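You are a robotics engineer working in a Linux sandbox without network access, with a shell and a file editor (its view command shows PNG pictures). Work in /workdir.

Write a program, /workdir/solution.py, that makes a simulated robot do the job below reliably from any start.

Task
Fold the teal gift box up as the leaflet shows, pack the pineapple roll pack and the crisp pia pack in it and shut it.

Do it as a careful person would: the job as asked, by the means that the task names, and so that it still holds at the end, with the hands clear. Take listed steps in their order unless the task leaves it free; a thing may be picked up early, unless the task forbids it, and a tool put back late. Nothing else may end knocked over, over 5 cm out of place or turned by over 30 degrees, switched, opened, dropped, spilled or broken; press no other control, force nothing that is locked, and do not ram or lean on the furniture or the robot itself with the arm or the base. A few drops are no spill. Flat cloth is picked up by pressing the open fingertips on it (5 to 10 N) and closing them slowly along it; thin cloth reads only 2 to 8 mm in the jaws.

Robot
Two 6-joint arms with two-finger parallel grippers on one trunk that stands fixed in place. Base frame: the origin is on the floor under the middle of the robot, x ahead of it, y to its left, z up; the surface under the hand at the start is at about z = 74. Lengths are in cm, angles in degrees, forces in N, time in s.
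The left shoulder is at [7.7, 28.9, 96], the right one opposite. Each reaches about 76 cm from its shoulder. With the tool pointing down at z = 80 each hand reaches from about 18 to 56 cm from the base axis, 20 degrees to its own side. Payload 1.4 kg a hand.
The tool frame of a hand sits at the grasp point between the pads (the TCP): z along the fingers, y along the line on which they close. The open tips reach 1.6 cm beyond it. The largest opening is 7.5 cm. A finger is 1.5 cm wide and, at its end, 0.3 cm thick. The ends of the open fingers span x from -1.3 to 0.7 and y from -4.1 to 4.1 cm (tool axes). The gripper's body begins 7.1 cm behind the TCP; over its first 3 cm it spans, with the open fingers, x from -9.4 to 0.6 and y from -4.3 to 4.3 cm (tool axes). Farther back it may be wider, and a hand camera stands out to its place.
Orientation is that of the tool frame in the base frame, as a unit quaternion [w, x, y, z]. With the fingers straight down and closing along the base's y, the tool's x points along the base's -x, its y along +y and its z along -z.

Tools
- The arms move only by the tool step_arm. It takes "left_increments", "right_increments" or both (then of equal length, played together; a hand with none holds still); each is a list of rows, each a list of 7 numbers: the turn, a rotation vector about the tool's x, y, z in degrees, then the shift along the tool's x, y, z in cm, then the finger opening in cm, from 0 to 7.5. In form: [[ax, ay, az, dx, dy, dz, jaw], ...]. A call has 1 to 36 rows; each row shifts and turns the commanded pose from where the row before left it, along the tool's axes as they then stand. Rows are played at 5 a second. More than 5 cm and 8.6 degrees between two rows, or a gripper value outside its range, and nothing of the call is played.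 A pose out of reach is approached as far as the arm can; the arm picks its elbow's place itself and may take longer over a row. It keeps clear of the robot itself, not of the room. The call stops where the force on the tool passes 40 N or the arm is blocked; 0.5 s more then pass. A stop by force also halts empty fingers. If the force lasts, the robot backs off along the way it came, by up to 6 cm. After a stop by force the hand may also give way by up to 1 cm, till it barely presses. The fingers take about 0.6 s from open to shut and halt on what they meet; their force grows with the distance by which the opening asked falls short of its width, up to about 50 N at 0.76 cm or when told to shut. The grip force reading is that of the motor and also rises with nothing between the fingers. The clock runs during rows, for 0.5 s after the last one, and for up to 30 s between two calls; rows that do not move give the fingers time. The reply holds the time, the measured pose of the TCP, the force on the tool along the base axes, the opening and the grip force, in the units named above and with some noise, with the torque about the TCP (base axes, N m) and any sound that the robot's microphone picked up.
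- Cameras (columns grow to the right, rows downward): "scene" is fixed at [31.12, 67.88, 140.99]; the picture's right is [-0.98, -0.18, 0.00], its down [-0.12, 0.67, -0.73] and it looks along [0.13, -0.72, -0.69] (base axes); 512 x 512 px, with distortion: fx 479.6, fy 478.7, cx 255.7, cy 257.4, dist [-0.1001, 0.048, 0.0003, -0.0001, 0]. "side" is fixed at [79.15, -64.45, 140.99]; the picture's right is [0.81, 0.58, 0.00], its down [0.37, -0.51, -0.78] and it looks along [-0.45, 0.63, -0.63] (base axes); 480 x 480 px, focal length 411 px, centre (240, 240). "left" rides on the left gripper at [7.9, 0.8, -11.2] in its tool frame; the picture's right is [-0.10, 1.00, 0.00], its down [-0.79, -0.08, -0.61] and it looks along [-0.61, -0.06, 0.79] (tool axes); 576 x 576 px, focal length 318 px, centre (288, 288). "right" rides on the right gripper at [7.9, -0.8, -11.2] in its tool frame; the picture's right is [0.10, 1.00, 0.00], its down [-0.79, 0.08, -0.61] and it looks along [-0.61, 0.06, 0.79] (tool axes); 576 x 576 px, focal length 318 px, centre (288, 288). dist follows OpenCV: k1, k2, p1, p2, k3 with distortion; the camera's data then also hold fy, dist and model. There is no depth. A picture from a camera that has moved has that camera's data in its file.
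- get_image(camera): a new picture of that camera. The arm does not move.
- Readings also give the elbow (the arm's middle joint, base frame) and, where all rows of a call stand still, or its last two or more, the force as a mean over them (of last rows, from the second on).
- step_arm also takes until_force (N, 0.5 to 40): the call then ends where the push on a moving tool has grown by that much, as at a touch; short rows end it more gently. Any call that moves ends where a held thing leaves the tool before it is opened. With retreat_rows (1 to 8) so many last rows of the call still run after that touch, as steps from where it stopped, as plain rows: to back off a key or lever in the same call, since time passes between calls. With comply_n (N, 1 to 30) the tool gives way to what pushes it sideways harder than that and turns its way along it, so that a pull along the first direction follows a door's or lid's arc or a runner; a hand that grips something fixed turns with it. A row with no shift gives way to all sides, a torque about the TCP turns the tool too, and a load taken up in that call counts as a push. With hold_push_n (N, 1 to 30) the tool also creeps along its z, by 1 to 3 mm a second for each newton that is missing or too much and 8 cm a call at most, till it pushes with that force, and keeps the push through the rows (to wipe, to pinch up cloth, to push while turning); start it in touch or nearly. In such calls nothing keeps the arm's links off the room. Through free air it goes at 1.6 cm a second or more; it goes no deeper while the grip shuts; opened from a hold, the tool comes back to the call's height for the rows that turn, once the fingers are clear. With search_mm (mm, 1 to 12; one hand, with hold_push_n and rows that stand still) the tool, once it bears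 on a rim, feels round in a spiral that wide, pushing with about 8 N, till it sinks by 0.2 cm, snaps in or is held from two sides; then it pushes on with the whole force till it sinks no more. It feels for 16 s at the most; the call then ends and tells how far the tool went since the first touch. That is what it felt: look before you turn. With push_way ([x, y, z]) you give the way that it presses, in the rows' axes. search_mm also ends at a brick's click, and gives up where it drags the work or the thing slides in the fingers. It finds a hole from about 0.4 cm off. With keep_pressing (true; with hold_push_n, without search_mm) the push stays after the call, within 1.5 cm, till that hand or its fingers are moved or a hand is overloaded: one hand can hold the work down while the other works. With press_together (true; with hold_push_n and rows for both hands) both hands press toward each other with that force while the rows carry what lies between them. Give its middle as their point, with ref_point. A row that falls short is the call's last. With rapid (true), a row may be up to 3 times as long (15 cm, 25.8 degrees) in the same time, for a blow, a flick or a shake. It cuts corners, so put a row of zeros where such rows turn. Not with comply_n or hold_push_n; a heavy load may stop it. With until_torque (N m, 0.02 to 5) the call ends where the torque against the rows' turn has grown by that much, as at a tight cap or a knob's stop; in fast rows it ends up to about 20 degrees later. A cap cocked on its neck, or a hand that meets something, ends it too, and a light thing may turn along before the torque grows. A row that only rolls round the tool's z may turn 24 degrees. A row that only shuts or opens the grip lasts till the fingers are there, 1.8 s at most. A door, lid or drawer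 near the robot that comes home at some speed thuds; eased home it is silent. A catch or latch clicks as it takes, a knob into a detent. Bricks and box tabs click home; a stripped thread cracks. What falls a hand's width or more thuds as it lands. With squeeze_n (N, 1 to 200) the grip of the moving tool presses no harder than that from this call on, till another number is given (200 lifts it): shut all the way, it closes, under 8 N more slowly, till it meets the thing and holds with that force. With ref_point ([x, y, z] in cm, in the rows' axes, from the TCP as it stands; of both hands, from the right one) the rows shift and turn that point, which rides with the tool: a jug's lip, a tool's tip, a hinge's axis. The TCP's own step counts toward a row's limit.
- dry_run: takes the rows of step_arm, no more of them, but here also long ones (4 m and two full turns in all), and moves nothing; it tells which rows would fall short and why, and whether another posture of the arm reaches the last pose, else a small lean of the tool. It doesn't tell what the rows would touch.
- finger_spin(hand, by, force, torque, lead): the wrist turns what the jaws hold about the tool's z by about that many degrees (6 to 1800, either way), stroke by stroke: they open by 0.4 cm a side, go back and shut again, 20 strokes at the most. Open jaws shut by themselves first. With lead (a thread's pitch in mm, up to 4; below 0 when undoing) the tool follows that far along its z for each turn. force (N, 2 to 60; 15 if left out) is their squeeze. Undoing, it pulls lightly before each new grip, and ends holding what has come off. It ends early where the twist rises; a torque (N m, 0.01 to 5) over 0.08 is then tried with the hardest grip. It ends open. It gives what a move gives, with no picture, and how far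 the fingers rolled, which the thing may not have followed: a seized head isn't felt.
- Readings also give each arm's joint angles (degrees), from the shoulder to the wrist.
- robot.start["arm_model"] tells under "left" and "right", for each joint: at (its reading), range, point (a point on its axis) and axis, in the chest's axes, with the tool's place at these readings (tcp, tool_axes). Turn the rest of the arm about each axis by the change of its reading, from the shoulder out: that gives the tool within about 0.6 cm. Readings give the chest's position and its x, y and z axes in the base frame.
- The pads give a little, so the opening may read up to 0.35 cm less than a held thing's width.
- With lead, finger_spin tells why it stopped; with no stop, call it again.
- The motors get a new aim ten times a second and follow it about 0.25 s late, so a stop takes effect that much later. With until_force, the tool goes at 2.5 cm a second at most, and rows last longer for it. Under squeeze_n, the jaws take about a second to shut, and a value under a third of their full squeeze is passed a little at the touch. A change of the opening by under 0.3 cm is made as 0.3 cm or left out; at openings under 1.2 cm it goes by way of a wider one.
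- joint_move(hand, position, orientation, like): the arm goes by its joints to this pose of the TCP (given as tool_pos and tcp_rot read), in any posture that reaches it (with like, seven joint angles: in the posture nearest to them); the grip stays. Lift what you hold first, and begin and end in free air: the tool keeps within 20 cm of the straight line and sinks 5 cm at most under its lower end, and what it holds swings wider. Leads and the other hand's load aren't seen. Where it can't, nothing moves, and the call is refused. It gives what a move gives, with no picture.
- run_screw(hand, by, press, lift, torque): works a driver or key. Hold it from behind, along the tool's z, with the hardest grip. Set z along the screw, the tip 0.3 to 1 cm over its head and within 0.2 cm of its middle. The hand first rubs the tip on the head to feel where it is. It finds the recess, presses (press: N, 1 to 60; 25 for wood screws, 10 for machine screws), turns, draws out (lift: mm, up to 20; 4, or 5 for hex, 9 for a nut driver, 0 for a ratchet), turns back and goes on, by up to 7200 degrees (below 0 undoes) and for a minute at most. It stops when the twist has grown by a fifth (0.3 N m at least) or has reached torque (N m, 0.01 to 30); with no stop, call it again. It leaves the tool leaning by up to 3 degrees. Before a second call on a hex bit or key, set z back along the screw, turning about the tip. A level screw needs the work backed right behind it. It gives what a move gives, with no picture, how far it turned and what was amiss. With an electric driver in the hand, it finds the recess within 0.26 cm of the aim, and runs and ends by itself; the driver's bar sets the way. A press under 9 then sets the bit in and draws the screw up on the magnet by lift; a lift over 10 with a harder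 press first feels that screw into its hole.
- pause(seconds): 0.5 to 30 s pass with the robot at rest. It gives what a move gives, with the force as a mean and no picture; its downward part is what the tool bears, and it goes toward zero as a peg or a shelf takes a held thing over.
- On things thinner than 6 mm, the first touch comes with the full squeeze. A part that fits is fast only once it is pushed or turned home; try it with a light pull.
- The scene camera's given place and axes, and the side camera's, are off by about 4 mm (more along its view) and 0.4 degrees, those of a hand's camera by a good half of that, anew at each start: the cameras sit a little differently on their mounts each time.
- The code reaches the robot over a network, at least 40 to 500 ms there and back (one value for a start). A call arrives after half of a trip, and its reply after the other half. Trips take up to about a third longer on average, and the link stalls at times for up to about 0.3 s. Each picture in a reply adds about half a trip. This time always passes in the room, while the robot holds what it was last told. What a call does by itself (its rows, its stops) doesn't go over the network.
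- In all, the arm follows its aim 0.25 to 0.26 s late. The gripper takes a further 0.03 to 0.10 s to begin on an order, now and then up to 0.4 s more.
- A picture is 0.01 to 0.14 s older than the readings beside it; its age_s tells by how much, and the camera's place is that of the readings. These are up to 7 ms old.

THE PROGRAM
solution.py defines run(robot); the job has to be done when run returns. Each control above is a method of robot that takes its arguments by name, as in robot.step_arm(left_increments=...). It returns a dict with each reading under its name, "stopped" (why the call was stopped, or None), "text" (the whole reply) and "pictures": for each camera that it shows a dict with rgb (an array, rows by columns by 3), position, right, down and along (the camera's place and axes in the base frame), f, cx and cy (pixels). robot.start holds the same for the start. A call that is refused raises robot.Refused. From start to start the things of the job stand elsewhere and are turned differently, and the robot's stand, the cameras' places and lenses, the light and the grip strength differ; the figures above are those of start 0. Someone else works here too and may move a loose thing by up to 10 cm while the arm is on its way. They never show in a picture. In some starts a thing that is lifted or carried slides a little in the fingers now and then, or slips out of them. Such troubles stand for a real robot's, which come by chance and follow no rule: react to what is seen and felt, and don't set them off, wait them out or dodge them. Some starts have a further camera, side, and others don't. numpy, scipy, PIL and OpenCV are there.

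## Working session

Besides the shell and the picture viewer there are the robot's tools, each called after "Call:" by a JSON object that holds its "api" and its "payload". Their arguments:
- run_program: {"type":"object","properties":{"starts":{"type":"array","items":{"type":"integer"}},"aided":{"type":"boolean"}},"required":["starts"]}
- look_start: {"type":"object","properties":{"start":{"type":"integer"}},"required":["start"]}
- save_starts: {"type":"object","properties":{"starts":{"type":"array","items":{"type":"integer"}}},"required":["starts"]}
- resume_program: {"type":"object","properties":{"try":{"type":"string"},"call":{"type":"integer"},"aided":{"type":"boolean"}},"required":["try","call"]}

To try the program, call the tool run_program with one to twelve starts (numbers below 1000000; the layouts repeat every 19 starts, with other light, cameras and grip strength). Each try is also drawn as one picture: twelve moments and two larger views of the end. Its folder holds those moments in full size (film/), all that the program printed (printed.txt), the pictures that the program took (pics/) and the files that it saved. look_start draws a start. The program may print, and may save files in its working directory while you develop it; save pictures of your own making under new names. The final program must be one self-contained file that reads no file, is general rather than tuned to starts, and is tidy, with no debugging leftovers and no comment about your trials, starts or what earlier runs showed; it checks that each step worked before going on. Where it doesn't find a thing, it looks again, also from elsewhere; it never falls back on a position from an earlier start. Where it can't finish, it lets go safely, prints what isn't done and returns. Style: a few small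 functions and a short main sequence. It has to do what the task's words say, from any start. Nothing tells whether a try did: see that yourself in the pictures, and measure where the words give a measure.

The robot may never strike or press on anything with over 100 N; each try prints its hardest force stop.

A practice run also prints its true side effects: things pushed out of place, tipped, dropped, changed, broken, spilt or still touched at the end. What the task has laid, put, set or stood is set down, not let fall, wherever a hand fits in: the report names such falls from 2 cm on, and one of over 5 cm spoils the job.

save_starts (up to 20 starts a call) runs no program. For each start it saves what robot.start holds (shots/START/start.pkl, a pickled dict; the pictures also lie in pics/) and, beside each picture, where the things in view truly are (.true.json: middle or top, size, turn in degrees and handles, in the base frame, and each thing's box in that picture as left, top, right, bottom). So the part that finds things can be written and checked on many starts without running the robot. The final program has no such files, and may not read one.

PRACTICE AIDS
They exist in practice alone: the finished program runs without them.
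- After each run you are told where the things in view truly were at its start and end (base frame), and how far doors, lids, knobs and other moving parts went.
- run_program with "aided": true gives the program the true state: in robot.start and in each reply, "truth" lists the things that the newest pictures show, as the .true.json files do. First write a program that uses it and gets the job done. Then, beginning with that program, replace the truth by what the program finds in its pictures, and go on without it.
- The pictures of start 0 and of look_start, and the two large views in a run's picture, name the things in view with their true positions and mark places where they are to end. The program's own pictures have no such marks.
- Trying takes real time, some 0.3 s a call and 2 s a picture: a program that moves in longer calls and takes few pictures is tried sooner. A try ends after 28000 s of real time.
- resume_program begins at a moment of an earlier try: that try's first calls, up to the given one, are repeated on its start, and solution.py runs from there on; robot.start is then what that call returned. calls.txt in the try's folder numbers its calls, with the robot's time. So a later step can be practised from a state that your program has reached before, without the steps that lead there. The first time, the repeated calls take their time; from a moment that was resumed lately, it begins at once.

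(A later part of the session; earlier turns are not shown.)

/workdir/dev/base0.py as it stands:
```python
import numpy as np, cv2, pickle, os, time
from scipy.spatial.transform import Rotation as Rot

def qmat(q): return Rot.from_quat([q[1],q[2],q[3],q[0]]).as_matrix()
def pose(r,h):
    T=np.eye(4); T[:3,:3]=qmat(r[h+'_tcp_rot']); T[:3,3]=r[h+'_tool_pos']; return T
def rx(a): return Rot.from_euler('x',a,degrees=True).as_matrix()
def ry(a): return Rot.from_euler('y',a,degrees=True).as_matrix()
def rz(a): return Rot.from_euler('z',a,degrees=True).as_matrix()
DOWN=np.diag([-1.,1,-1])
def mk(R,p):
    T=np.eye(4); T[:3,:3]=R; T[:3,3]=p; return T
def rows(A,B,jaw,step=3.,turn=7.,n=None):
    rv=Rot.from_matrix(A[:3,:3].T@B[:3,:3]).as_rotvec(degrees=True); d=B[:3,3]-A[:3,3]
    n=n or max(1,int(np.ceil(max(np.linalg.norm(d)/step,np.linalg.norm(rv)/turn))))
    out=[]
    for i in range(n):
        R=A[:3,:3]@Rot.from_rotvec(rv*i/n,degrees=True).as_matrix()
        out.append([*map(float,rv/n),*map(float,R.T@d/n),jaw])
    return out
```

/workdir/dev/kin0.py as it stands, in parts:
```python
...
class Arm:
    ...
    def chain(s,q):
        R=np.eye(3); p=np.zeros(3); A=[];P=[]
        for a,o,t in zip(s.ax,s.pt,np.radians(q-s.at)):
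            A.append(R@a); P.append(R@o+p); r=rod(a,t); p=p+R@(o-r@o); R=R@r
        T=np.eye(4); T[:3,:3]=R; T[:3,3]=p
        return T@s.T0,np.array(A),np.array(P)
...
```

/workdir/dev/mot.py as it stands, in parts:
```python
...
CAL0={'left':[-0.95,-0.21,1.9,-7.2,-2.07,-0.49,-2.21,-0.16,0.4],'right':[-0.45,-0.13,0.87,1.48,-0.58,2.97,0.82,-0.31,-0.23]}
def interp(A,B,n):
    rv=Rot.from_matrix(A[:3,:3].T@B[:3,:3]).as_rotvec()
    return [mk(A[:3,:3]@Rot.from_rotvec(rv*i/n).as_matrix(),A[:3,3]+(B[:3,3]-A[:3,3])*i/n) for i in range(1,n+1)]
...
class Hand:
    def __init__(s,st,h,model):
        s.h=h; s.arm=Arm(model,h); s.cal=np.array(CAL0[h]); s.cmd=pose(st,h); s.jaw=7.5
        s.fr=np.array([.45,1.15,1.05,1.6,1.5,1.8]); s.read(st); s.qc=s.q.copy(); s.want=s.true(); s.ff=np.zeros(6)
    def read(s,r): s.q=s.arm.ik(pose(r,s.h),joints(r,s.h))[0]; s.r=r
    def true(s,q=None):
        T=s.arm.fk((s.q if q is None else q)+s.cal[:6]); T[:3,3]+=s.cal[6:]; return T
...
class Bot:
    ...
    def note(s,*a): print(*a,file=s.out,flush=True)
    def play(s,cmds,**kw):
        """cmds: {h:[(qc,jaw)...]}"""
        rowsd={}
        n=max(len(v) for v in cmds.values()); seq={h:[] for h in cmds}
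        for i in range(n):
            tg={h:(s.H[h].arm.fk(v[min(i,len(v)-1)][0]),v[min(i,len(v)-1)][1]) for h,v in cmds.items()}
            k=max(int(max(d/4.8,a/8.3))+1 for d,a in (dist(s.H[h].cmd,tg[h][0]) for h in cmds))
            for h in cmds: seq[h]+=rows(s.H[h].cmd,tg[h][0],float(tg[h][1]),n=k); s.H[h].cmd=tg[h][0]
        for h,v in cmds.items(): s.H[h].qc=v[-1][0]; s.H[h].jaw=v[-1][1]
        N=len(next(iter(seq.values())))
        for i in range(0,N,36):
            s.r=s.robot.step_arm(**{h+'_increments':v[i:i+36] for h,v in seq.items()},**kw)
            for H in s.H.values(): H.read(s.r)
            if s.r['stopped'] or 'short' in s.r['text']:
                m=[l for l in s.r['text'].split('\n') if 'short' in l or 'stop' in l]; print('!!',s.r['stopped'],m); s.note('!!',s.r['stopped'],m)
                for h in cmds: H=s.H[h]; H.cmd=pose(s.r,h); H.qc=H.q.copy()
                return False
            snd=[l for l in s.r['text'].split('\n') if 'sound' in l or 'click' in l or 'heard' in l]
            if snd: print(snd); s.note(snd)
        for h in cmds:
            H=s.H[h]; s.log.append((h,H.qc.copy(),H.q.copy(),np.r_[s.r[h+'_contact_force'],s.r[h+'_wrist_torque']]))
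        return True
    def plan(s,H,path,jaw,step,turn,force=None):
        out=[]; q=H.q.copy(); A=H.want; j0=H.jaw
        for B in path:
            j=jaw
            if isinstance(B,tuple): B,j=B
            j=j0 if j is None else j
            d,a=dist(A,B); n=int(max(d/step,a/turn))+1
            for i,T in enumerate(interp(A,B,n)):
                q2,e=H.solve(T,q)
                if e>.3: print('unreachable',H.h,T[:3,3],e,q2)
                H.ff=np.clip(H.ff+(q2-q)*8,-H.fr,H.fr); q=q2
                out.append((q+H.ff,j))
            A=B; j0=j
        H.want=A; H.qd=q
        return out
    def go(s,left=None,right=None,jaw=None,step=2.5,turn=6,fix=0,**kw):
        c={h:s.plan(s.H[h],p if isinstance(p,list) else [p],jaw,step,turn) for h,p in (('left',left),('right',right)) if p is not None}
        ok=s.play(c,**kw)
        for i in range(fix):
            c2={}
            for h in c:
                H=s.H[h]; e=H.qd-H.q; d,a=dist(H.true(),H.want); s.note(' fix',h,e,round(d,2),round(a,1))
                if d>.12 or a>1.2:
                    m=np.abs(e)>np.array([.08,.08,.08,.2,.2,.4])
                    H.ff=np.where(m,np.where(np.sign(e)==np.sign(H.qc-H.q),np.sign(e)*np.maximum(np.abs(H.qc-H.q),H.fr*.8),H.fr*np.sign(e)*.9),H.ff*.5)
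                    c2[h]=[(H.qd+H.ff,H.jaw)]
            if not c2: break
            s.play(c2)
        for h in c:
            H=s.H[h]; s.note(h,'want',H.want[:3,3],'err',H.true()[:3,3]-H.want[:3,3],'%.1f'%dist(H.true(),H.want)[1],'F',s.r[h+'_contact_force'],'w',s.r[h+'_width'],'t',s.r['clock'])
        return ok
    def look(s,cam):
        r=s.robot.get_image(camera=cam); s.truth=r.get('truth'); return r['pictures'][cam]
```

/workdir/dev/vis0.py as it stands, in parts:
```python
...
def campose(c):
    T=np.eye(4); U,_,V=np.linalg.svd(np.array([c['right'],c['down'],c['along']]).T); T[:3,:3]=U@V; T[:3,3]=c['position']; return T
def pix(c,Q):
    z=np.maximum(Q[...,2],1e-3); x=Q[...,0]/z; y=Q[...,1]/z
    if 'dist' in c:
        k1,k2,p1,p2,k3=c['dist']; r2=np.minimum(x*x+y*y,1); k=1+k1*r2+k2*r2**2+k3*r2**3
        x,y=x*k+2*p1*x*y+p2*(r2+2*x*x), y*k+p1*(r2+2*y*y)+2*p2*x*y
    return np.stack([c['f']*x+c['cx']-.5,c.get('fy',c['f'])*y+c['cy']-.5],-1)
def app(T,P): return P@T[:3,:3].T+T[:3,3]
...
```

View /tmp/a.png

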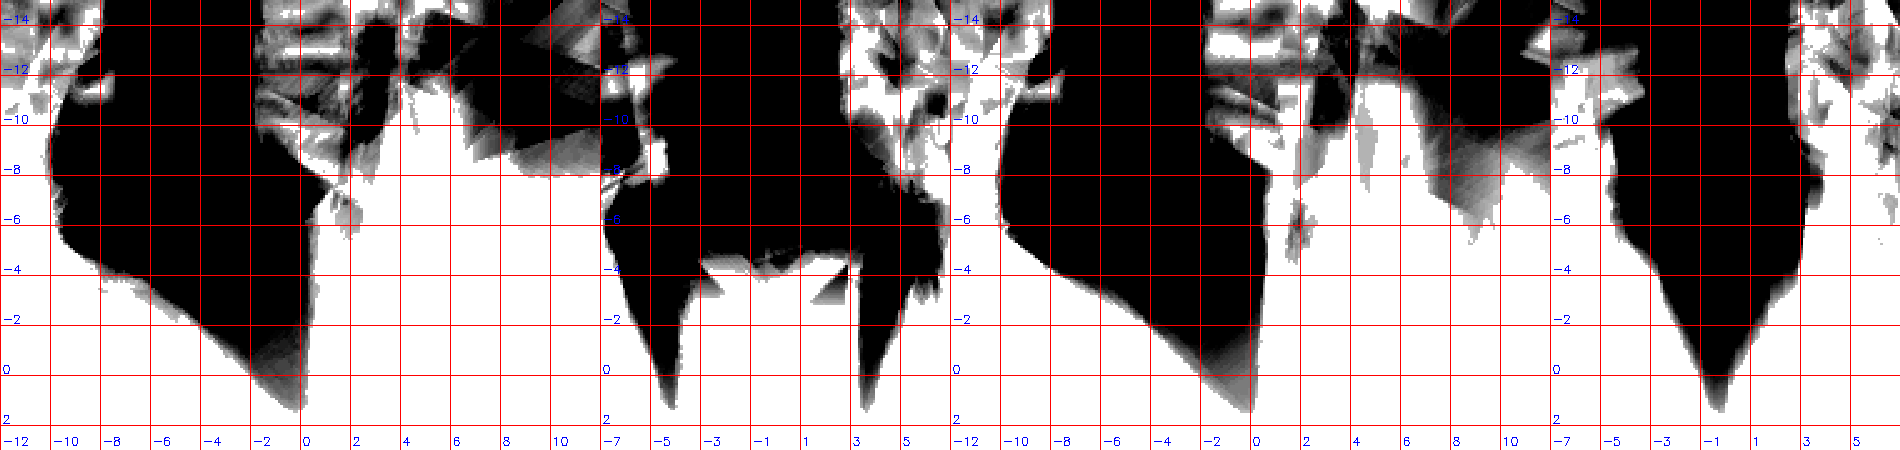

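```bash
cd /workdir
cat > dev/exp.py <<'E'
import sys; sys.path.insert(0,'/workdir/dev')
from mot import *
import glob,copy
KP=np.array([80,80,80,10,10,10.])
SHORT={'front wall':'F','back wall':'B','left front ear':'LFe','right front ear':'RFe','left back ear':'LBe','right back ear':'RBe','left outer wall':'LO','left wall top':'LT','left inner wall':'LI','right outer wall':'RO','right wall top':'RT','right inner wall':'RI','lid':'lid','left lid wing':'LW','right lid wing':'RW','tuck flap':'tk'}
def ori(az,pitch=25,lean=0,roll=0): return rz(az)@rx(lean)@ry(-pitch)@DOWN@rz(roll)
class Exp(Bot):
    def __init__(s,robot,start=0,parent=None):
        super().__init__(robot,pickle.load(open(f'/workdir/shots/{start}/start.pkl','rb')))
        s.states={}; s.B=None; s.npic=0; s.ang={}
        if parent:
            s.states=pickle.load(open(glob.glob(f'/workdir/runs/{parent}*/state.pkl')[0],'rb'))
            k=min(s.states,key=lambda k:abs(k-s.r['clock'])); print('resume',k,s.r['clock'])
            for h,d in s.states[k].items(): s.H[h].__dict__.update(copy.deepcopy(d))
            s.states={a:v for a,v in s.states.items() if a<=k}
        s.truth=s.r.get('truth'); s.upd()
    def play(s,c,**kw):
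        ok=super().play(c,**kw)
        s.states[s.r['clock']]={h:copy.deepcopy({k:v for k,v in H.__dict__.items() if k in('cmd','qc','want','ff','jaw','qd','cal','fr')}) for h,H in s.H.items()}
        pickle.dump(s.states,open('state.pkl','wb')); s.truth=s.r.get('truth'); return ok
    def upd(s):
        for t in s.truth or []:
            if t['name']=='teal gift box': s.B=mk(rz(t['yaw']+90),[*t['centre'][:2],74]); s.box=t
    def state(s,tag='',pr=False):
        a={}; bx=None
        for t in s.truth or []:
            n=t['name'][14:]
            if n in SHORT: a[SHORT[n]]=t['now']
            if t['name']=='teal gift box': bx=(t['centre'],t['yaw']+90,t['tilt'])
        s.ang=a
        line=f"{s.r['clock']} {tag} {bx} "+' '.join(f'{k}={a[k]:.0f}' for k in SHORT.values() if k in a and abs(a[k])>.6)
        s.note('#',line)
        if pr: print(line)
    def snap(s,*cams):
        for c in cams or ('scene','side'):
            p=s.look(c); s.npic+=1; cv2.imwrite(f'snap{s.npic:02d}_{c}.png',p['rgb'][...,::-1]); pickle.dump((p,s.B,{h:(H.true(),pose(s.r,h),H.jaw) for h,H in s.H.items()}),open(f'snap{s.npic:02d}_{c}.pkl','wb'))
    def tip(s,p,R,off=0):
        return s.B@mk(R,np.array(p,float)-R@[0,off,1.6])
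    def where(s,h,off=0): return app(np.linalg.inv(s.B)@s.H[h].true(),np.array([0,off,1.6]))
    def push(s,h,F,path=None,step=1.5,turn=4,jaw=None):
        H=s.H[h]; c=s.plan(H,path or [H.want],jaw,step,turn); return s.play({h:s.load(H,c,F)})
    def load(s,H,c,F):
        out=[]
        for q,j in c:
            T,ax,pt=H.arm.chain(q); tau=np.cross(ax,(app(T,np.array([0,0,1.6]))-pt)/100)@(s.B[:3,:3]@F); out.append((q+np.degrees(tau/KP),j))
        return out
E
cat > solution.py <<'E'
import sys; sys.path.insert(0,'/workdir/dev')
from exp import *
def run(robot):
    b=Exp(robot)
    b.go(right=mk(ori(30),[30,-30,92]))
    R=ori(-60)
    b.go(left=b.tip([0,0,5],R)); b.go(left=b.tip([0,0,1],R),step=1,fix=2); b.snap('scene')
    b.go(left=b.tip([0,0,.2],R),step=.5)
    for f in (2,4,6,8,10,6):
        b.push('left',[0,0,-f]); b.push('left',[0,0,-f]); print(f,b.where('left'),b.r['left_contact_force'],b.L.qc-b.L.q)
    b.B=mk(rz(0),[32,0,74])
    b.push('left',[0,0,-6],[b.tip([0,0,.2],R)],step=.8,turn=2); b.state('drag',1); print(b.where('left'))
    b.go(left=b.tip([0,0,6],R),step=1.5); b.state('up',1); b.snap('scene')
    b.upd()
    # hold with right, lift front wall with left
    b.go(left=b.tip([-13,5,5],ori(-90)),right=b.tip([2,-4,5],ori(70,35)),jaw=0)
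    b.go(right=b.tip([2,-4,.5],ori(70,35)),step=1,fix=1); b.push('right',[0,0,-8]); print('hold',b.where('right'))
    b.snap('scene')
    R=ori(-90)
    b.go(left=b.tip([-13,5,.5],R),step=1,fix=2); b.push('left',[0,0,-2],[b.tip([-13,5,0],R)]); print(b.where('left'),b.r['left_contact_force'])
    b.push('left',[0,0,-1],[b.tip([-12,5,0],R)],step=.3); print(b.where('left'),b.r['left_contact_force']); b.state('touch',1)
    b.push('left',[2,0,0],[b.tip([-12,5,0.05],R)],step=.3); print(b.where('left'),b.r['left_contact_force']); b.state('push',1); b.snap('left')
    for z in (.4,.8,1.3,2):
        b.push('left',[2,0,0],[b.tip([-5.85-np.sqrt(6.15**2-z*z),5,z],R)],step=.3); print(b.where('left'),b.r['left_contact_force']); b.state('lift',1)
    b.snap('left','scene')
E
```

```text
(no output)
```

Call:
{"api": "run_program", "payload": {"starts": [0], "aided": true}}

```text
start 0: the program ran to its end; ended at 38 s after 38 calls; force stops 0; side effects: gift mailer is still touched; picture: runs/005_start0/film.png
truly, at the start (base frame, cm): teal gift box middle [40.6, -2.6, 74.1], turned -77.0 degrees; pineapple roll pack middle [43.1, 26.3, 74.9], turned -55.0 degrees; teal gift box inside top [41.0, -2.5, 74.3], turned -77.0 degrees; crisp pia pack middle [38.5, -33.0, 74.9], turned 35.0 degrees; teal gift box right front ear middle [34.4, -14.9, 74.1], turned to -0.0 degrees (shut 90.0, open 0.0); teal gift box left front ear middle [29.7, 5.8, 74.1], turned to -0.0 degrees (shut 90.0, open 0.0); teal gift box left wall top middle [37.3, 11.8, 74.1], turned to 0.0 degrees (shut 90.0, open 0.0); teal gift box right outer wall middle [43.1, -13.7, 74.1], turned to -0.0 degrees (shut 90.0, open 0.0); teal gift box left outer wall middle [38.1, 8.5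, 74.1], turned to -0.0 degrees (shut 90.0, open 0.0); teal gift box left inner wall middle [36.6, 15.0, 74.1], turned to 0.0 degrees (shut 90.0, open 0.0); teal gift box right wall top middle [43.9, -17.0, 74.1], turned to 0.0 degrees (shut 90.0, open 0.0); teal gift box right inner wall middle [44.6, -20.3, 74.1], turned to 0.0 degrees (shut 90.0, open 0.0); teal gift box front wall middle [31.9, -4.6, 74.1], turned to 0.0 degrees (shut 90.0, open 0.0); teal gift box right back ear middle [51.6, -11.0, 74.1], turned to 0.0 degrees (shut 90.0, open 0.0); teal gift box left back ear middle [46.9, 9.7, 74.1], turned to 0.0 degrees (shut 90.0, open 0.0); teal gift box back wall middle [49.4, -0.6, 74.1], turned to -0.0 degrees (shut 90.0, open 0.0)
truly, at the end (base frame, cm): teal gift box middle [35.9, -1.6, 74.1], turned -85.0 degrees; pineapple roll pack middle [43.1, 26.3, 74.9], turned -55.0 degrees; teal gift box inside top [36.3, -1.5, 74.3], turned -85.0 degrees; crisp pia pack middle [38.5, -33.0, 74.9], turned 35.0 degrees; teal gift box front wall middle [27.0, -2.4, 74.2], turned to 1.3 degrees (shut 90.0, open 0.0); teal gift box right outer wall middle [36.9, -12.9, 74.2], turned to 0.0 degrees (shut 90.0, open 0.0); teal gift box left front ear middle [26.2, 8.2, 74.2], turned to 0.0 degrees (shut 90.0, open 0.0); teal gift box right back ear middle [45.6, -11.3, 74.2], turned to 0.0 degrees (shut 90.0, open 0.0); teal gift box back wall middle [44.8, -0.8, 74.1], turned to -0.0 degrees (shut 90.0, open 0.0); teal gift box right wall top middle [37.2, -16.3, 74.2], turned to 0.0 degrees (shut 90.0, open 0.0); teal gift box right front ear middle [28.1, -12.9, 74.2], turned to 0.0 degrees (shut 90.0, open 0.0); teal gift box right inner wall middle [37.5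, -19.6, 74.2], turned to -0.0 degrees (shut 90.0, open 0.0); teal gift box left outer wall middle [34.9, 9.8, 74.2], turned to 0.0 degrees (shut 90.0, open 0.0); teal gift box left wall top middle [34.6, 13.2, 74.2], turned to -0.0 degrees (shut 90.0, open 0.0); teal gift box right lid wing middle [54.5, -9.4, 74.2], turned to 0.0 degrees (shut 90.0, open 0.0); teal gift box lid middle [53.6, 0.0, 74.1], turned to 0.0 degrees (shut 90.0, open 0.0)
truly, parts that move: teal gift box right front ear turns from 90 (shut) to 0 (open) degrees: -0 at the start, -0 to -0 on the way, 0 at the end; teal gift box left front ear turns from 90 (shut) to 0 (open) degrees: -0 at the start, -0 to -0 on the way, 0 at the end; teal gift box left wall top turns from 90 (shut) to 0 (open) degrees: 0 at the start, 0 to 0 on the way, -0 at the end; teal gift box right outer wall turns from 90 (shut) to 0 (open) degrees: -0 at the start, -0 to -0 on the way, 0 at the end; teal gift box left outer wall turns from 90 (shut) to 0 (open) degrees: -0 at the start, -0 to -0 on the way, 0 at the end; teal gift box left inner wall turns from 90 (shut) to 0 (open) degrees: 0 at the start, 0 to 0 on the way, 0 at the end; teal gift box right wall top turns from 90 (shut) to 0 (open) degrees: 0 at the start, 0 to 0 on the way, 0 at the end; teal gift box right inner wall turns from 90 (shut) to 0 (open) degrees: 0 at the start, 0 to 0 on the way, -0 at the end
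2 [-0.1  -0.07  0.18] [-0.3, 0.2, 2.6] [ 0.37  1.25  0.41  2.09 -1.01 -1.29]
4 [-0.03 -0.03  0.21] [-1.3, 1.9, 4.4] [ 0.39  1.7  -0.04  2.58  1.27  1.51]
6 [-0.08 -0.01  0.18] [-2.1, 3.2, 4.4] [ 0.07  2.27  0.05  2.86 -1.3  -1.59]
8 [-0.09 -0.02  0.16] [-1.6, 1.2, 5.8] [0.34 2.22 0.43 2.83 1.23 1.93]
10 [-0.17  0.01  0.13] [-0.5, 0.9, 6.5] [ 0.3   2.43  0.66  3.81 -1.08 -1.89]
6 [-0.13  0.03  0.18] [3.5, -1.7, 5.3] [0.35 0.86 2.02 0.66 1.32 1.87]
20.1 drag ([35.7, -1.5, 74.2], 8.0, 0) 
[ 0.9  -0.63  0.3 ]
21.4 up ([35.6, -1.5, 74.2], 8.0, 0) 
hold [ 1.6  -4.43  0.26]
[-13.04   5.05  -0.15] [1.0, -1.0, 2.0]
[-12.61   5.18  -0.2 ] [-2.0, 1.5, 1.5]
32.5 touch ([35.5, -1.6, 74.1], 8.0, 0) 
[-12.27   5.2   -0.17] [-2.4, -1.8, -3.2]
33.5 push ([35.6, -1.6, 74.2], 7.0, 0) 
[-11.92   5.5    0.22] [-2.4, 0.0, -2.7]
34.5 lift ([35.8, -1.6, 74.2], 6.0, 0) F=2
[-11.51   4.76   1.17] [-0.6, -0.2, -1.2]
35.5 lift ([35.9, -1.6, 74.1], 5.0, 0) F=1
[-11.08   4.94   1.51] [-0.6, -1.1, -2.3]
36.4 lift ([35.9, -1.6, 74.1], 5.0, 0) F=1
[-10.79   4.58   2.33] [-1.3, 0.6, -2.0]
37.6 lift ([35.9, -1.6, 74.1], 5.0, 0) F=1
```

```bash
cd /workdir; cat > dev/show.py <<'E'
import sys,glob,cv2,pickle,numpy as np
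sys.path.insert(0,'/workdir/dev')
from vis0 import *
# usage: show.py RUN [idx...]  -> /tmp/a.png
run=glob.glob(f'/workdir/runs/{int(sys.argv[1]):03d}_*')[0]; fs=sorted(glob.glob(run+'/snap*.pkl')); idx=[int(a) for a in sys.argv[2:]]
ims=[];S=460
for f in fs:
    n=int(f.split('snap')[1][:2])
    if idx and n not in idx: continue
    p,B,H=pickle.load(open(f,'rb'))[:3]; im=p['rgb'][...,::-1]
    if 'scene' in f or 'side' in f:
        Q=app(np.linalg.inv(campose(p))@B,np.array([2,0,7.])); c=pix(p,Q); r=21*p['f']/Q[2]; k=S/(2*r)
        im=cv2.warpAffine(im,np.array([[k,0,S/2-k*c[0]],[0,k,S/2-k*c[1]]]),(S,S),flags=cv2.INTER_CUBIC)
    else: im=cv2.resize(cv2.rotate(im[:460,58:518].copy(),cv2.ROTATE_180),(S,S))
    im=(255*(im/255)**.7).astype(np.uint8); cv2.putText(im,f.split('snap')[1][:-4],(5,18),0,.55,(0,255,255),2); ims.append(im)
w=min(4,len(ims)); ims+=[0*ims[0]]*(-len(ims)%w)
cv2.imwrite('/tmp/a.png',np.vstack([np.hstack(ims[i:i+w]) for i in range(0,len(ims),w)]))
E
python3 dev/show.py 5 3 4 5 6; cat runs/005_start0/calls.txt | tr '\n' ';' | sed 's/step_arm//g'
```

```text
1 2.2 s ;2 4.5 s ;3 6.1 s ;4 6.8 s ;5 6.9 s get_image;6 7.9 s ;7 8.6 s ;8 9.4 s ;9 10.1 s ;10 10.9 s ;11 11.7 s ;12 12.4 s ;13 13.2 s ;14 13.9 s ;15 14.7 s ;16 15.4 s ;17 16.2 s ;18 16.9 s ;19 20.1 s ;20 21.4 s ;21 21.5 s get_image;22 24.7 s ;23 26.3 s ;24 27.0 s ;25 28.0 s ;26 28.0 s get_image;27 29.6 s ;28 30.4 s ;29 31.1 s ;30 32.5 s ;31 33.5 s ;32 33.5 s get_image;33 34.5 s ;34 35.5 s ;35 36.4 s ;36 37.6 s ;37 37.6 s get_image;38 37.7 s get_image;
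```

View /tmp/a.png

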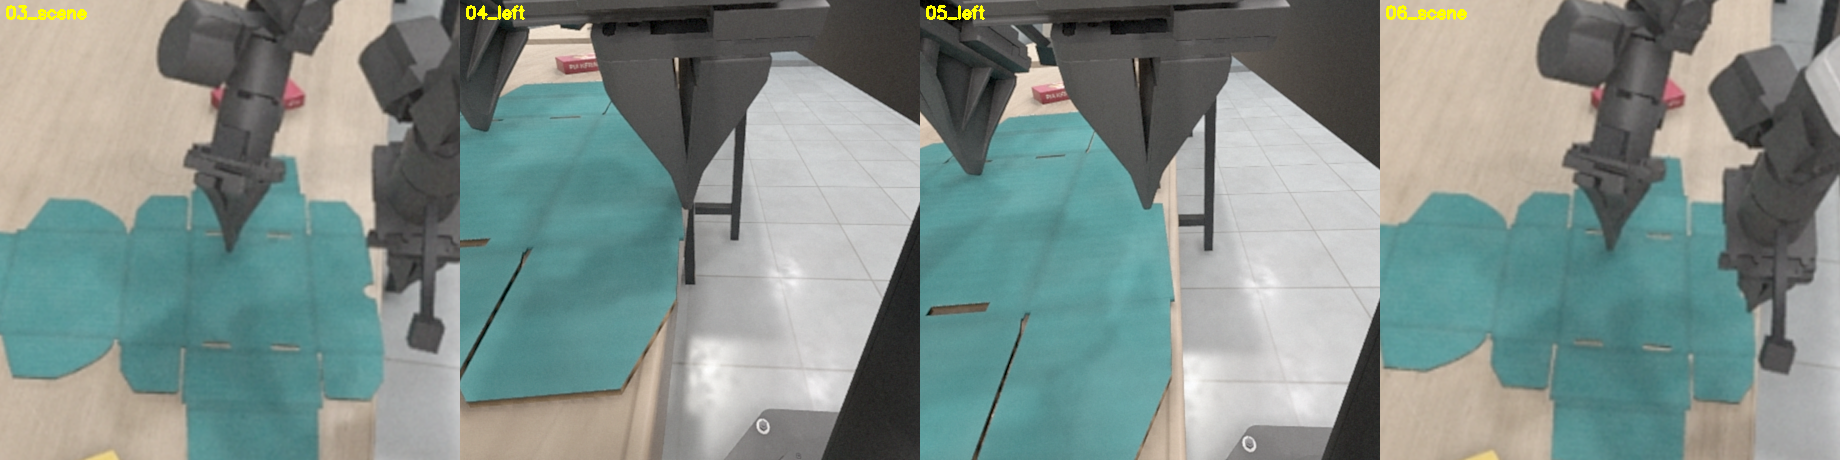

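```bash
cd /workdir; cat > solution.py <<'E'
import sys; sys.path.insert(0,'/workdir/dev')
from exp import *
def run(robot):
    b=Exp(robot); out=[]
    b.go(right=mk(ori(45),[32,-14,85]),left=mk(ori(-45),[32,14,85]))
    q0={h:H.qd.copy() for h,H in b.H.items()}
    for k in [*range(0,12),*range(12,-12,-1),*range(-12,12),12,12,-12,-12,0,0,3,3,12,-12,-12,6,6]:
        b.play({h:[(q0[h]+k*np.array([.15,.25,.25,.4,.4,.4]),7.5)] for h in q0})
        out.append([[H.qc-q0[h],H.q-q0[h]] for h,H in b.H.items()])
    pickle.dump(np.array(out),open('log.pkl','wb'))
E
cat > dev/t6.py <<'E'
import pickle,numpy as np,cv2,glob,sys
ims=[]
for f in sorted(glob.glob('/workdir/runs/*/log.pkl'))[-int(sys.argv[1]):]:
  a=pickle.load(open(f,'rb'))
  for h in range(2):
    row=[]
    for j in range(6):
        im=np.full((240,300,3),255,np.uint8); e=a[:,h,0,j]-a[:,h,1,j]
        for y in range(-3,4): cv2.line(im,(0,120-y*35),(300,120-y*35),(200,200,200) if y else (0,0,0))
        for i in range(len(e)): cv2.circle(im,(4*i+3,int(120-35*e[i])),2,(0,0,255),-1)
        cv2.line(im,(0,0),(0,240),(0,0,0)); row.append(im)
    ims.append(np.hstack(row))
cv2.imwrite('/tmp/a.png',np.vstack(ims))
E
```

```text
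(no output)
```

Call:
{"api": "run_program", "payload": {"starts": [0,10]}}

```text
start 0: the program ran to its end; ended at 62 s after 74 calls; force stops 0; side effects: none; picture: runs/006_start0/film.png
truly, at the start (base frame, cm): teal gift box middle [40.6, -2.6, 74.1], turned -77.0 degrees; pineapple roll pack middle [43.1, 26.3, 74.9], turned -55.0 degrees; teal gift box inside top [41.0, -2.5, 74.3], turned -77.0 degrees; crisp pia pack middle [38.5, -33.0, 74.9], turned 35.0 degrees; teal gift box right front ear middle [34.4, -14.9, 74.1], turned to -0.0 degrees (shut 90.0, open 0.0); teal gift box left front ear middle [29.7, 5.8, 74.1], turned to -0.0 degrees (shut 90.0, open 0.0); teal gift box left wall top middle [37.3, 11.8, 74.1], turned to 0.0 degrees (shut 90.0, open 0.0); teal gift box right outer wall middle [43.1, -13.7, 74.1], turned to -0.0 degrees (shut 90.0, open 0.0); teal gift box left outer wall middle [38.1, 8.5, 74.1], turned to -0.0 degrees (shut 90.0, open 0.0); teal gift box left inner wall middle [36.6, 15.0, 74.1], turned to 0.0 degrees (shut 90.0, open 0.0); teal gift box right wall top middle [43.9, -17.0, 74.1], turned to 0.0 degrees (shut 90.0, open 0.0); teal gift box right inner wall middle [44.6, -20.3, 74.1], turned to 0.0 degrees (shut 90.0, open 0.0); teal gift box front wall middle [31.9, -4.6, 74.1], turned to 0.0 degrees (shut 90.0, open 0.0); teal gift box right back ear middle [51.6, -11.0, 74.1], turned to 0.0 degrees (shut 90.0, open 0.0); teal gift box left back ear middle [46.9, 9.7, 74.1], turned to 0.0 degrees (shut 90.0, open 0.0); teal gift box back wall middle [49.4, -0.6, 74.1], turned to -0.0 degrees (shut 90.0, open 0.0)
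truly, at the end (base frame, cm): teal gift box middle [40.6, -2.6, 74.1], turned -77.0 degrees; pineapple roll pack middle [43.1, 26.3, 74.9], turned -55.0 degrees; teal gift box inside top [41.0, -2.5, 74.3], turned -77.0 degrees; crisp pia pack middle [38.5, -33.0, 74.9], turned 35.0 degrees; teal gift box right front ear middle [34.4, -14.9, 74.1], turned to -0.0 degrees (shut 90.0, open 0.0); teal gift box left inner wall middle [36.6, 15.0, 74.1], turned to 0.0 degrees (shut 90.0, open 0.0); teal gift box left wall top middle [37.3, 11.8, 74.1], turned to 0.0 degrees (shut 90.0, open 0.0); teal gift box left front ear middle [29.7, 5.8, 74.1], turned to -0.0 degrees (shut 90.0, open 0.0); teal gift box left outer wall middle [38.1, 8.5, 74.1], turned to -0.0 degrees (shut 90.0, open 0.0); teal gift box front wall middle [31.9, -4.6, 74.1], turned to 0.0 degrees (shut 90.0, open 0.0); teal gift box right outer wall middle [43.1, -13.7, 74.1], turned to -0.0 degrees (shut 90.0, open 0.0); teal gift box right wall top middle [43.9, -17.0, 74.1], turned to 0.0 degrees (shut 90.0, open 0.0); teal gift box right inner wall middle [44.6, -20.3, 74.1], turned to 0.0 degrees (shut 90.0, open 0.0); teal gift box left back ear middle [46.9, 9.7, 74.1], turned to 0.0 degrees (shut 90.0, open 0.0); teal gift box right back ear middle [51.6, -11.0, 74.1], turned to 0.0 degrees (shut 90.0, open 0.0); teal gift box back wall middle [49.4, -0.6, 74.1], turned to -0.0 degrees (shut 90.0, open 0.0)
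truly, parts that move: teal gift box right front ear turns from 90 (shut) to 0 (open) degrees: -0 at the start, -0 to -0 on the way, -0 at the end; teal gift box left front ear turns from 90 (shut) to 0 (open) degrees: -0 at the start, -0 to -0 on the way, -0 at the end; teal gift box left wall top turns from 90 (shut) to 0 (open) degrees: 0 at the start, 0 to 0 on the way, 0 at the end; teal gift box right outer wall turns from 90 (shut) to 0 (open) degrees: -0 at the start, -0 to -0 on the way, -0 at the end; teal gift box left outer wall turns from 90 (shut) to 0 (open) degrees: -0 at the start, -0 to -0 on the way, -0 at the end; teal gift box left inner wall turns from 90 (shut) to 0 (open) degrees: 0 at the start, 0 to 0 on the way, 0 at the end; teal gift box right wall top turns from 90 (shut) to 0 (open) degrees: 0 at the start, 0 to 0 on the way, 0 at the end; teal gift box right inner wall turns from 90 (shut) to 0 (open) degrees: 0 at the start, 0 to 0 on the way, 0 at the end

start 10: the program ran to its end; ended at 72 s after 74 calls; force stops 0; side effects: none; picture: runs/006_start10/film.png
truly, at the start (base frame, cm): teal gift box middle [32.6, 8.4, 74.1], turned -96.0 degrees; pineapple roll pack middle [23.6, 42.4, 74.9], turned 67.0 degrees; teal gift box inside top [33.0, 8.3, 74.3], turned -96.0 degrees; crisp pia pack middle [40.2, -23.1, 74.9], turned -176.0 degrees; teal gift box right wall top middle [31.0, -6.3, 74.1], turned to 0.0 degrees (shut 90.0, open 0.0); teal gift box right inner wall middle [30.6, -9.6, 74.1], turned to 0.0 degrees (shut 90.0, open 0.0); teal gift box right outer wall middle [31.4, -3.0, 74.1], turned to -0.0 degrees (shut 90.0, open 0.0); teal gift box right front ear middle [22.7, -1.2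, 74.1], turned to -0.0 degrees (shut 90.0, open 0.0); teal gift box right back ear middle [40.2, -3.2, 74.1], turned to 0.0 degrees (shut 90.0, open 0.0); teal gift box left wall top middle [34.2, 23.1, 74.1], turned to 0.0 degrees (shut 90.0, open 0.0); teal gift box left outer wall middle [33.9, 19.7, 74.1], turned to -0.0 degrees (shut 90.0, open 0.0); teal gift box left inner wall middle [34.6, 26.4, 74.1], turned to 0.0 degrees (shut 90.0, open 0.0); teal gift box front wall middle [23.8, 9.3, 74.1], turned to 0.0 degrees (shut 90.0, open 0.0); teal gift box left front ear middle [25.0, 19.9, 74.1], turned to -0.0 degrees (shut 90.0, open 0.0); teal gift box left back ear middle [42.6, 17.9, 74.1], turned to 0.0 degrees (shut 90.0, open 0.0); teal gift box back wall middle [41.5, 7.4, 74.1], turned to -0.0 degrees (shut 90.0, open 0.0)
truly, at the end (base frame, cm): teal gift box middle [32.6, 8.4, 74.1], turned -96.0 degrees; pineapple roll pack middle [23.6, 42.4, 74.9], turned 67.0 degrees; teal gift box inside top [33.0, 8.3, 74.3], turned -96.0 degrees; crisp pia pack middle [40.2, -23.1, 74.9], turned -176.0 degrees; teal gift box left outer wall middle [33.9, 19.7, 74.1], turned to -0.0 degrees (shut 90.0, open 0.0); teal gift box right inner wall middle [30.6, -9.6, 74.1], turned to 0.0 degrees (shut 90.0, open 0.0); teal gift box left front ear middle [25.0, 19.9, 74.1], turned to -0.0 degrees (shut 90.0, open 0.0); teal gift box left wall top middle [34.2, 23.1, 74.1], turned to 0.0 degrees (shut 90.0, open 0.0); teal gift box right wall top middle [31.0, -6.3, 74.1], turned to 0.0 degrees (shut 90.0, open 0.0); teal gift box front wall middle [23.8, 9.3, 74.1], turned to 0.0 degrees (shut 90.0, open 0.0); teal gift box left inner wall middle [34.6,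 26.4, 74.1], turned to 0.0 degrees (shut 90.0, open 0.0); teal gift box left back ear middle [42.6, 17.9, 74.1], turned to 0.0 degrees (shut 90.0, open 0.0); teal gift box right outer wall middle [31.4, -3.0, 74.1], turned to -0.0 degrees (shut 90.0, open 0.0); teal gift box back wall middle [41.5, 7.4, 74.1], turned to -0.0 degrees (shut 90.0, open 0.0); teal gift box right back ear middle [40.2, -3.2, 74.1], turned to 0.0 degrees (shut 90.0, open 0.0); teal gift box right front ear middle [22.7, -1.2, 74.1], turned to -0.0 degrees (shut 90.0, open 0.0)
truly, parts that move: teal gift box right wall top turns from 90 (shut) to 0 (open) degrees: 0 at the start, 0 to 0 on the way, 0 at the end; teal gift box right inner wall turns from 90 (shut) to 0 (open) degrees: 0 at the start, 0 to 0 on the way, 0 at the end; teal gift box right outer wall turns from 90 (shut) to 0 (open) degrees: -0 at the start, -0 to -0 on the way, -0 at the end; teal gift box right front ear turns from 90 (shut) to 0 (open) degrees: -0 at the start, -0 to -0 on the way, -0 at the end; teal gift box right back ear turns from 90 (shut) to 0 (open) degrees: 0 at the start, 0 to 0 on the way, 0 at the end; teal gift box left wall top turns from 90 (shut) to 0 (open) degrees: 0 at the start, 0 to 0 on the way, 0 at the end; teal gift box left outer wall turns from 90 (shut) to 0 (open) degrees: -0 at the start, -0 to -0 on the way, -0 at the end; teal gift box left inner wall turns from 90 (shut) to 0 (open) degrees: 0 at the start, 0 to 0 on the way, 0 at the end
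```

```bash
cd /workdir; python3 dev/t6.py 2
```

```text
(no output)
```

View /tmp/a.png

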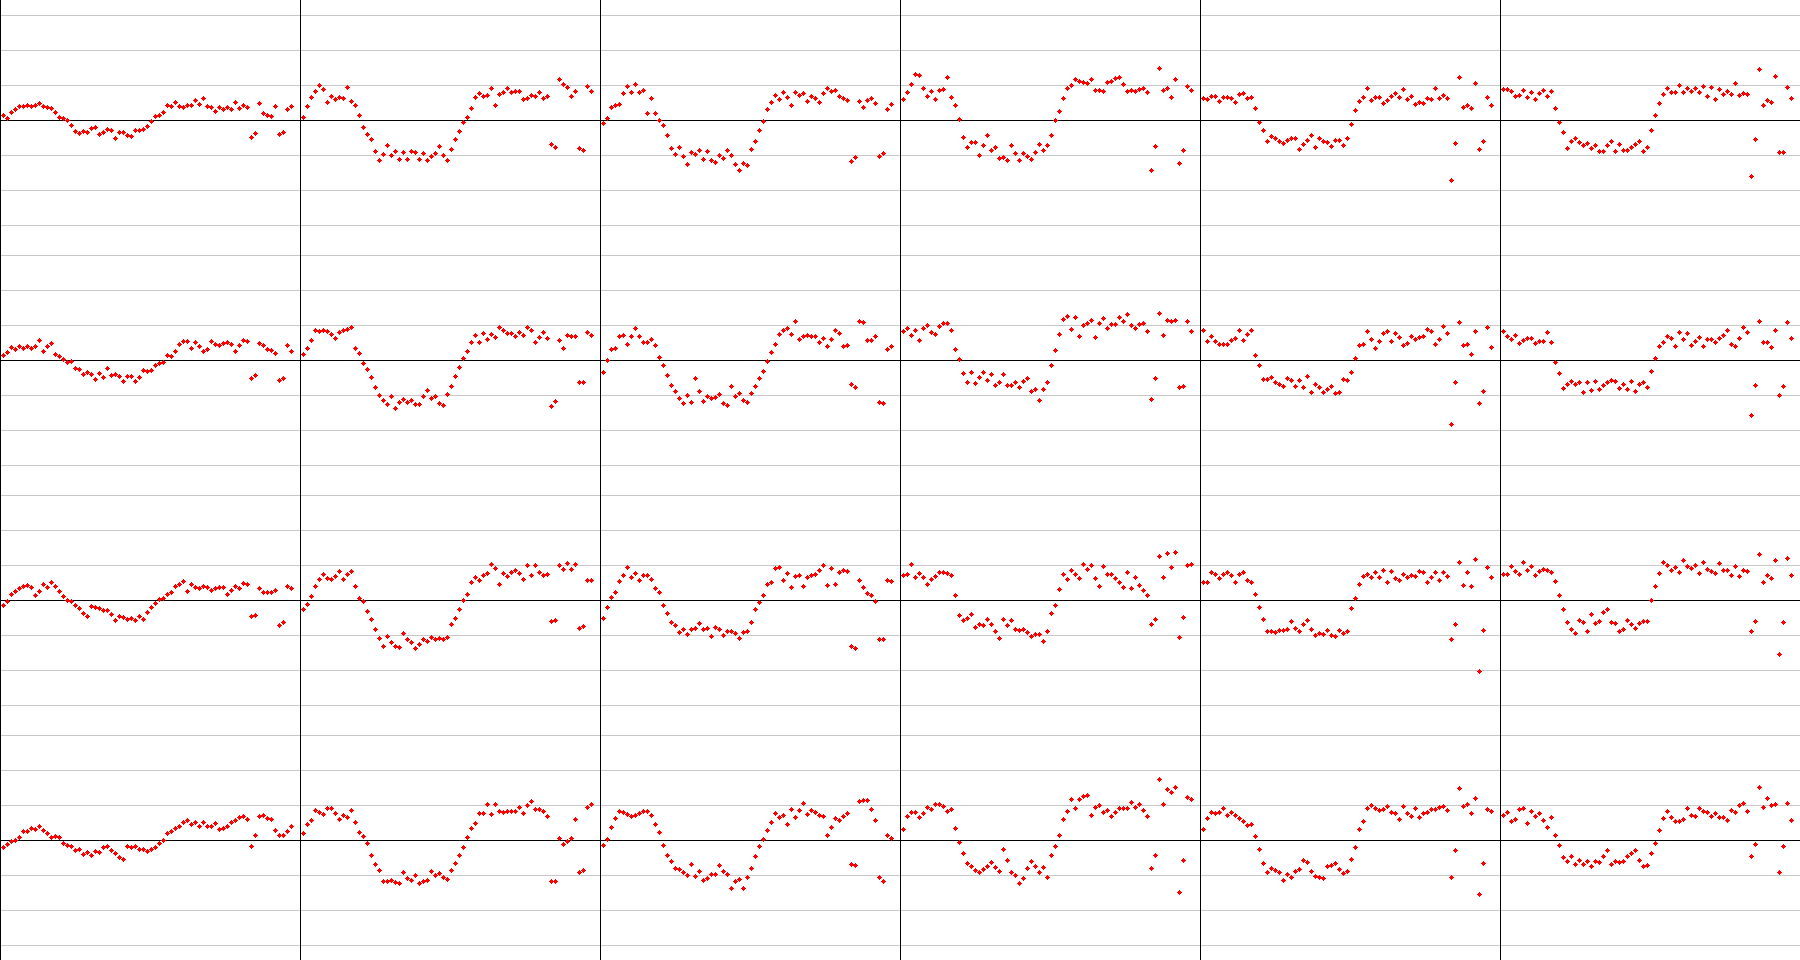

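```bash
cd /workdir
python3 - <<'E'
s=open('/workdir/dev/mot.py').read()
s=s.replace("s.fr=np.array([.45,1.15,1.05,1.6,1.5,1.8])","s.fr=np.array([.42,.95,.88,.9,.7,.75])").replace("s.ff=np.zeros(6)","s.ff=np.zeros(6); s.qd=s.q.copy()")
s=s.replace("out=[]; q=H.q.copy(); A=H.want","out=[]; q=H.qd.copy(); A=H.want")
s=s.replace("H.ff=np.clip(H.ff+(q2-q)*8,-H.fr,H.fr); q=q2\n                out.append((q+H.ff,j))","H.ff=np.clip(H.ff+(q2-q)*10,-H.fr,H.fr); q=q2\n                out.append((q+H.ff+BIAS,j))")
s=s.replace("        H.want=A; H.qd=q\n        return out","        H.want=A; H.qd=q\n        return out+out[-1:]")
a=s.index("                    m=np.abs(e)>"); b=s.index("            if not c2")
s=s[:a]+"""                    m=np.abs(e)>np.array([.08,.1,.1,.2,.2,.3]); lag=H.qc-H.q-BIAS
                    H.ff=np.where(m,np.sign(e)*np.where(np.sign(e)==np.sign(H.ff),np.clip(np.abs(lag)-.3*np.abs(e),H.fr*.9,H.fr*1.5),H.fr*.9),H.ff)
                    c2[h]=[(H.qd+H.ff+BIAS,H.jaw)]
"""+s[b:]
s=s.replace("def interp(","BIAS=np.array([0,-.15,-.17,0,0,0])\ndef interp(",1)
open('/workdir/dev/mot.py','w').write(s)
E
cat > solution.py <<'E'
import sys; sys.path.insert(0,'/workdir/dev')
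from exp import *
def run(robot):
    b=Exp(robot)
    RH=ori(80,42); R=ori(0,25,-25)
    b.go(left=b.tip([0,22,5],R,3.75),right=b.tip([0,0,6],RH)); b.snap('scene')
    b.go(left=b.tip([0,21.8,.6],R,3.75),right=b.tip([0,1,.6],RH),step=1,fix=2)
    b.push('right',[0,0,-10],[b.tip([0,1,.2],RH)]); print('hold',b.where('right'),b.r['right_contact_force'])
    def rep(t): print(b.where('left',3.75),b.r['left_contact_force'],end=' '); b.state(t,1)
    b.push('left',[0,0,-2],[b.tip([0,21.8,0],R,3.75)]); rep('down')
    b.push('left',[0,0,-2],[b.tip([0,20.9,0],R,3.75)],step=.3); rep('touch')
    b.push('left',[0,-3,-1],[b.tip([0,20.8,0],R,3.75)],step=.3); rep('push'); b.snap('left')
    for z in (.3,.7,1.2,2,3):
        b.push('left',[0,-3,0],[b.tip([0,14.7+np.sqrt(6.15**2-z*z),z],R,3.75)],step=.3); rep('lift')
    b.snap('left','right','scene')
E
```

```text
(no output)
```

Call:
{"api": "run_program", "payload": {"starts": [0], "aided": true}}

```text
start 0: the program ran to its end; ended at 19 s after 18 calls; force stops 0; side effects: gift mailer is still touched; gift mailer left inner is still touched; picture: runs/007_start0/film.png
truly, at the start (base frame, cm): teal gift box middle [40.6, -2.6, 74.1], turned -77.0 degrees; pineapple roll pack middle [43.1, 26.3, 74.9], turned -55.0 degrees; teal gift box inside top [41.0, -2.5, 74.3], turned -77.0 degrees; crisp pia pack middle [38.5, -33.0, 74.9], turned 35.0 degrees; teal gift box right front ear middle [34.4, -14.9, 74.1], turned to -0.0 degrees (shut 90.0, open 0.0); teal gift box left front ear middle [29.7, 5.8, 74.1], turned to -0.0 degrees (shut 90.0, open 0.0); teal gift box left wall top middle [37.3, 11.8, 74.1], turned to 0.0 degrees (shut 90.0, open 0.0); teal gift box right outer wall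 middle [43.1, -13.7, 74.1], turned to -0.0 degrees (shut 90.0, open 0.0); teal gift box left outer wall middle [38.1, 8.5, 74.1], turned to -0.0 degrees (shut 90.0, open 0.0); teal gift box left inner wall middle [36.6, 15.0, 74.1], turned to 0.0 degrees (shut 90.0, open 0.0); teal gift box right wall top middle [43.9, -17.0, 74.1], turned to 0.0 degrees (shut 90.0, open 0.0); teal gift box right inner wall middle [44.6, -20.3, 74.1], turned to 0.0 degrees (shut 90.0, open 0.0); teal gift box front wall middle [31.9, -4.6, 74.1], turned to 0.0 degrees (shut 90.0, open 0.0); teal gift box right back ear middle [51.6, -11.0, 74.1], turned to 0.0 degrees (shut 90.0, open 0.0); teal gift box left back ear middle [46.9, 9.7, 74.1], turned to 0.0 degrees (shut 90.0, open 0.0); teal gift box back wall middle [49.4, -0.6, 74.1], turned to -0.0 degrees (shut 90.0, open 0.0)
truly, at the end (base frame, cm): teal gift box middle [40.6, -2.6, 74.1], turned -77.0 degrees; pineapple roll pack middle [43.1, 26.3, 74.9], turned -55.0 degrees; teal gift box inside top [41.0, -2.5, 74.3], turned -77.0 degrees; crisp pia pack middle [38.5, -33.0, 74.9], turned 35.0 degrees; teal gift box left inner wall middle [36.7, 14.8, 76.0], turned to 6.3 degrees (shut 90.0, open 0.0); teal gift box left wall top middle [37.4, 11.8, 74.9], turned to 6.8 degrees (shut 90.0, open 0.0); teal gift box left outer wall middle [38.1, 8.5, 74.5], turned to 6.5 degrees (shut 90.0, open 0.0); teal gift box front wall middle [31.9, -4.6, 74.1], turned to -0.0 degrees (shut 90.0, open 0.0); teal gift box back wall middle [49.4, -0.6, 74.1], turned to 0.0 degrees (shut 90.0, open 0.0); teal gift box right outer wall middle [43.2, -13.7, 74.1], turned to 0.0 degrees (shut 90.0, open 0.0); teal gift box left front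 ear middle [29.7, 5.8, 74.1], turned to -0.0 degrees (shut 90.0, open 0.0); teal gift box left back ear middle [46.9, 9.7, 74.2], turned to 0.0 degrees (shut 90.0, open 0.0); teal gift box right front ear middle [34.4, -14.9, 74.1], turned to 0.0 degrees (shut 90.0, open 0.0); teal gift box right back ear middle [51.6, -11.0, 74.2], turned to 0.0 degrees (shut 90.0, open 0.0); teal gift box right wall top middle [43.9, -17.0, 74.2], turned to -0.0 degrees (shut 90.0, open 0.0); teal gift box lid middle [57.9, 1.3, 74.1], turned to -0.0 degrees (shut 90.0, open 0.0)
truly, parts that move: teal gift box right front ear turns from 90 (shut) to 0 (open) degrees: -0 at the start, -0 to -0 on the way, 0 at the end; teal gift box left front ear turns from 90 (shut) to 0 (open) degrees: -0 at the start, -0 to -0 on the way, -0 at the end; teal gift box left wall top turns from 90 (shut) to 0 (open) degrees: 0 at the start, 0 to 6.8 on the way, 6.8 at the end; teal gift box right outer wall turns from 90 (shut) to 0 (open) degrees: -0 at the start, -0 to -0 on the way, 0 at the end; teal gift box left outer wall turns from 90 (shut) to 0 (open) degrees: -0 at the start, -0 to 6.5 on the way, 6.5 at the end; teal gift box left inner wall turns from 90 (shut) to 0 (open) degrees: 0 at the start, 0 to 6.3 on the way, 6.3 at the end; teal gift box right wall top turns from 90 (shut) to 0 (open) degrees: 0 at the start, 0 to 0 on the way, -0 at the end; teal gift box right inner wall turns from 90 (shut) to 0 (open) degrees: 0 at the start, 0 to 0 on the way, 0 at the end
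hold [-0.25  0.81  0.12] [-1.2, -2.6, 16.0]
[-0.16 22.09 -0.02] [-2.5, 2.1, 12.2] 10.1 down ([40.6, -2.6, 74.1], 13.0, 0) 
[-0.17 21.99 -0.01] [-5.3, 5.5, 9.3] 11.7 touch ([40.6, -2.6, 74.1], 13.0, 0) 
[-0.27 20.97 -0.01] [-2.6, 3.9, 3.0] 12.6 push ([40.6, -2.6, 74.1], 13.0, 0) 
[-0.19 20.98  0.21] [-1.0, 1.9, -2.8] 13.9 lift ([40.6, -2.6, 74.1], 13.0, 0) LO=1
[-0.2  20.92  0.56] [-1.4, 2.8, -2.4] 15.1 lift ([40.6, -2.6, 74.1], 13.0, 0) LO=2 LT=1
[-0.2  20.87  1.04] [-1.8, 4.2, -2.3] 16.2 lift ([40.6, -2.6, 74.1], 13.0, 0) LO=3 LT=2 LI=2
[-0.2  20.75  1.83] [-2.6, 3.9, -3.1] 17.6 lift ([40.6, -2.6, 74.1], 13.0, 0) LO=5 LT=4 LI=3
[-0.16 20.52  2.76] [-1.1, 5.5, -1.8] 19.1 lift ([40.6, -2.6, 74.1], 13.0, 0) LO=6 LT=7 LI=6
```

```bash
cd /workdir; python3 dev/show.py 7 2 3 4 5; head -8 runs/007_start0/log.txt
```

```text
left want [35.62 15.97 81.9 ] err [-0.11  0.11 -0.15] 0.5 F [0.9, -0.4, 1.8] w 7.51 t 4.4
right want [40.66 -3.67 81.19] err [ 0.17 -0.01  0.22] 0.6 F [-3.5, -1.3, 0.4] w 7.51 t 4.4
 fix left [ 0.15 -0.12 -0.1  -0.07  0.3   0.04] 0.18 0.4
 fix right [ 0.05  0.24  0.06 -0.    0.15 -0.16] 0.24 0.3
 fix left [-0.02 -0.21  0.05  0.17 -0.19 -0.02] 0.1 0.2
 fix right [ 0.07  0.18  0.11  0.28  0.09 -0.22] 0.32 0.5
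left want [35.66 15.77 77.5 ] err [0.21 0.01 0.02] 0.4 F [1.0, 0.6, -1.5] w 7.51 t 8.0
right want [40.43 -2.69 75.79] err [-0.03  0.02 -0.05] 0.3 F [0.3, 0.4, 1.7] w 7.51 t 8.0
```

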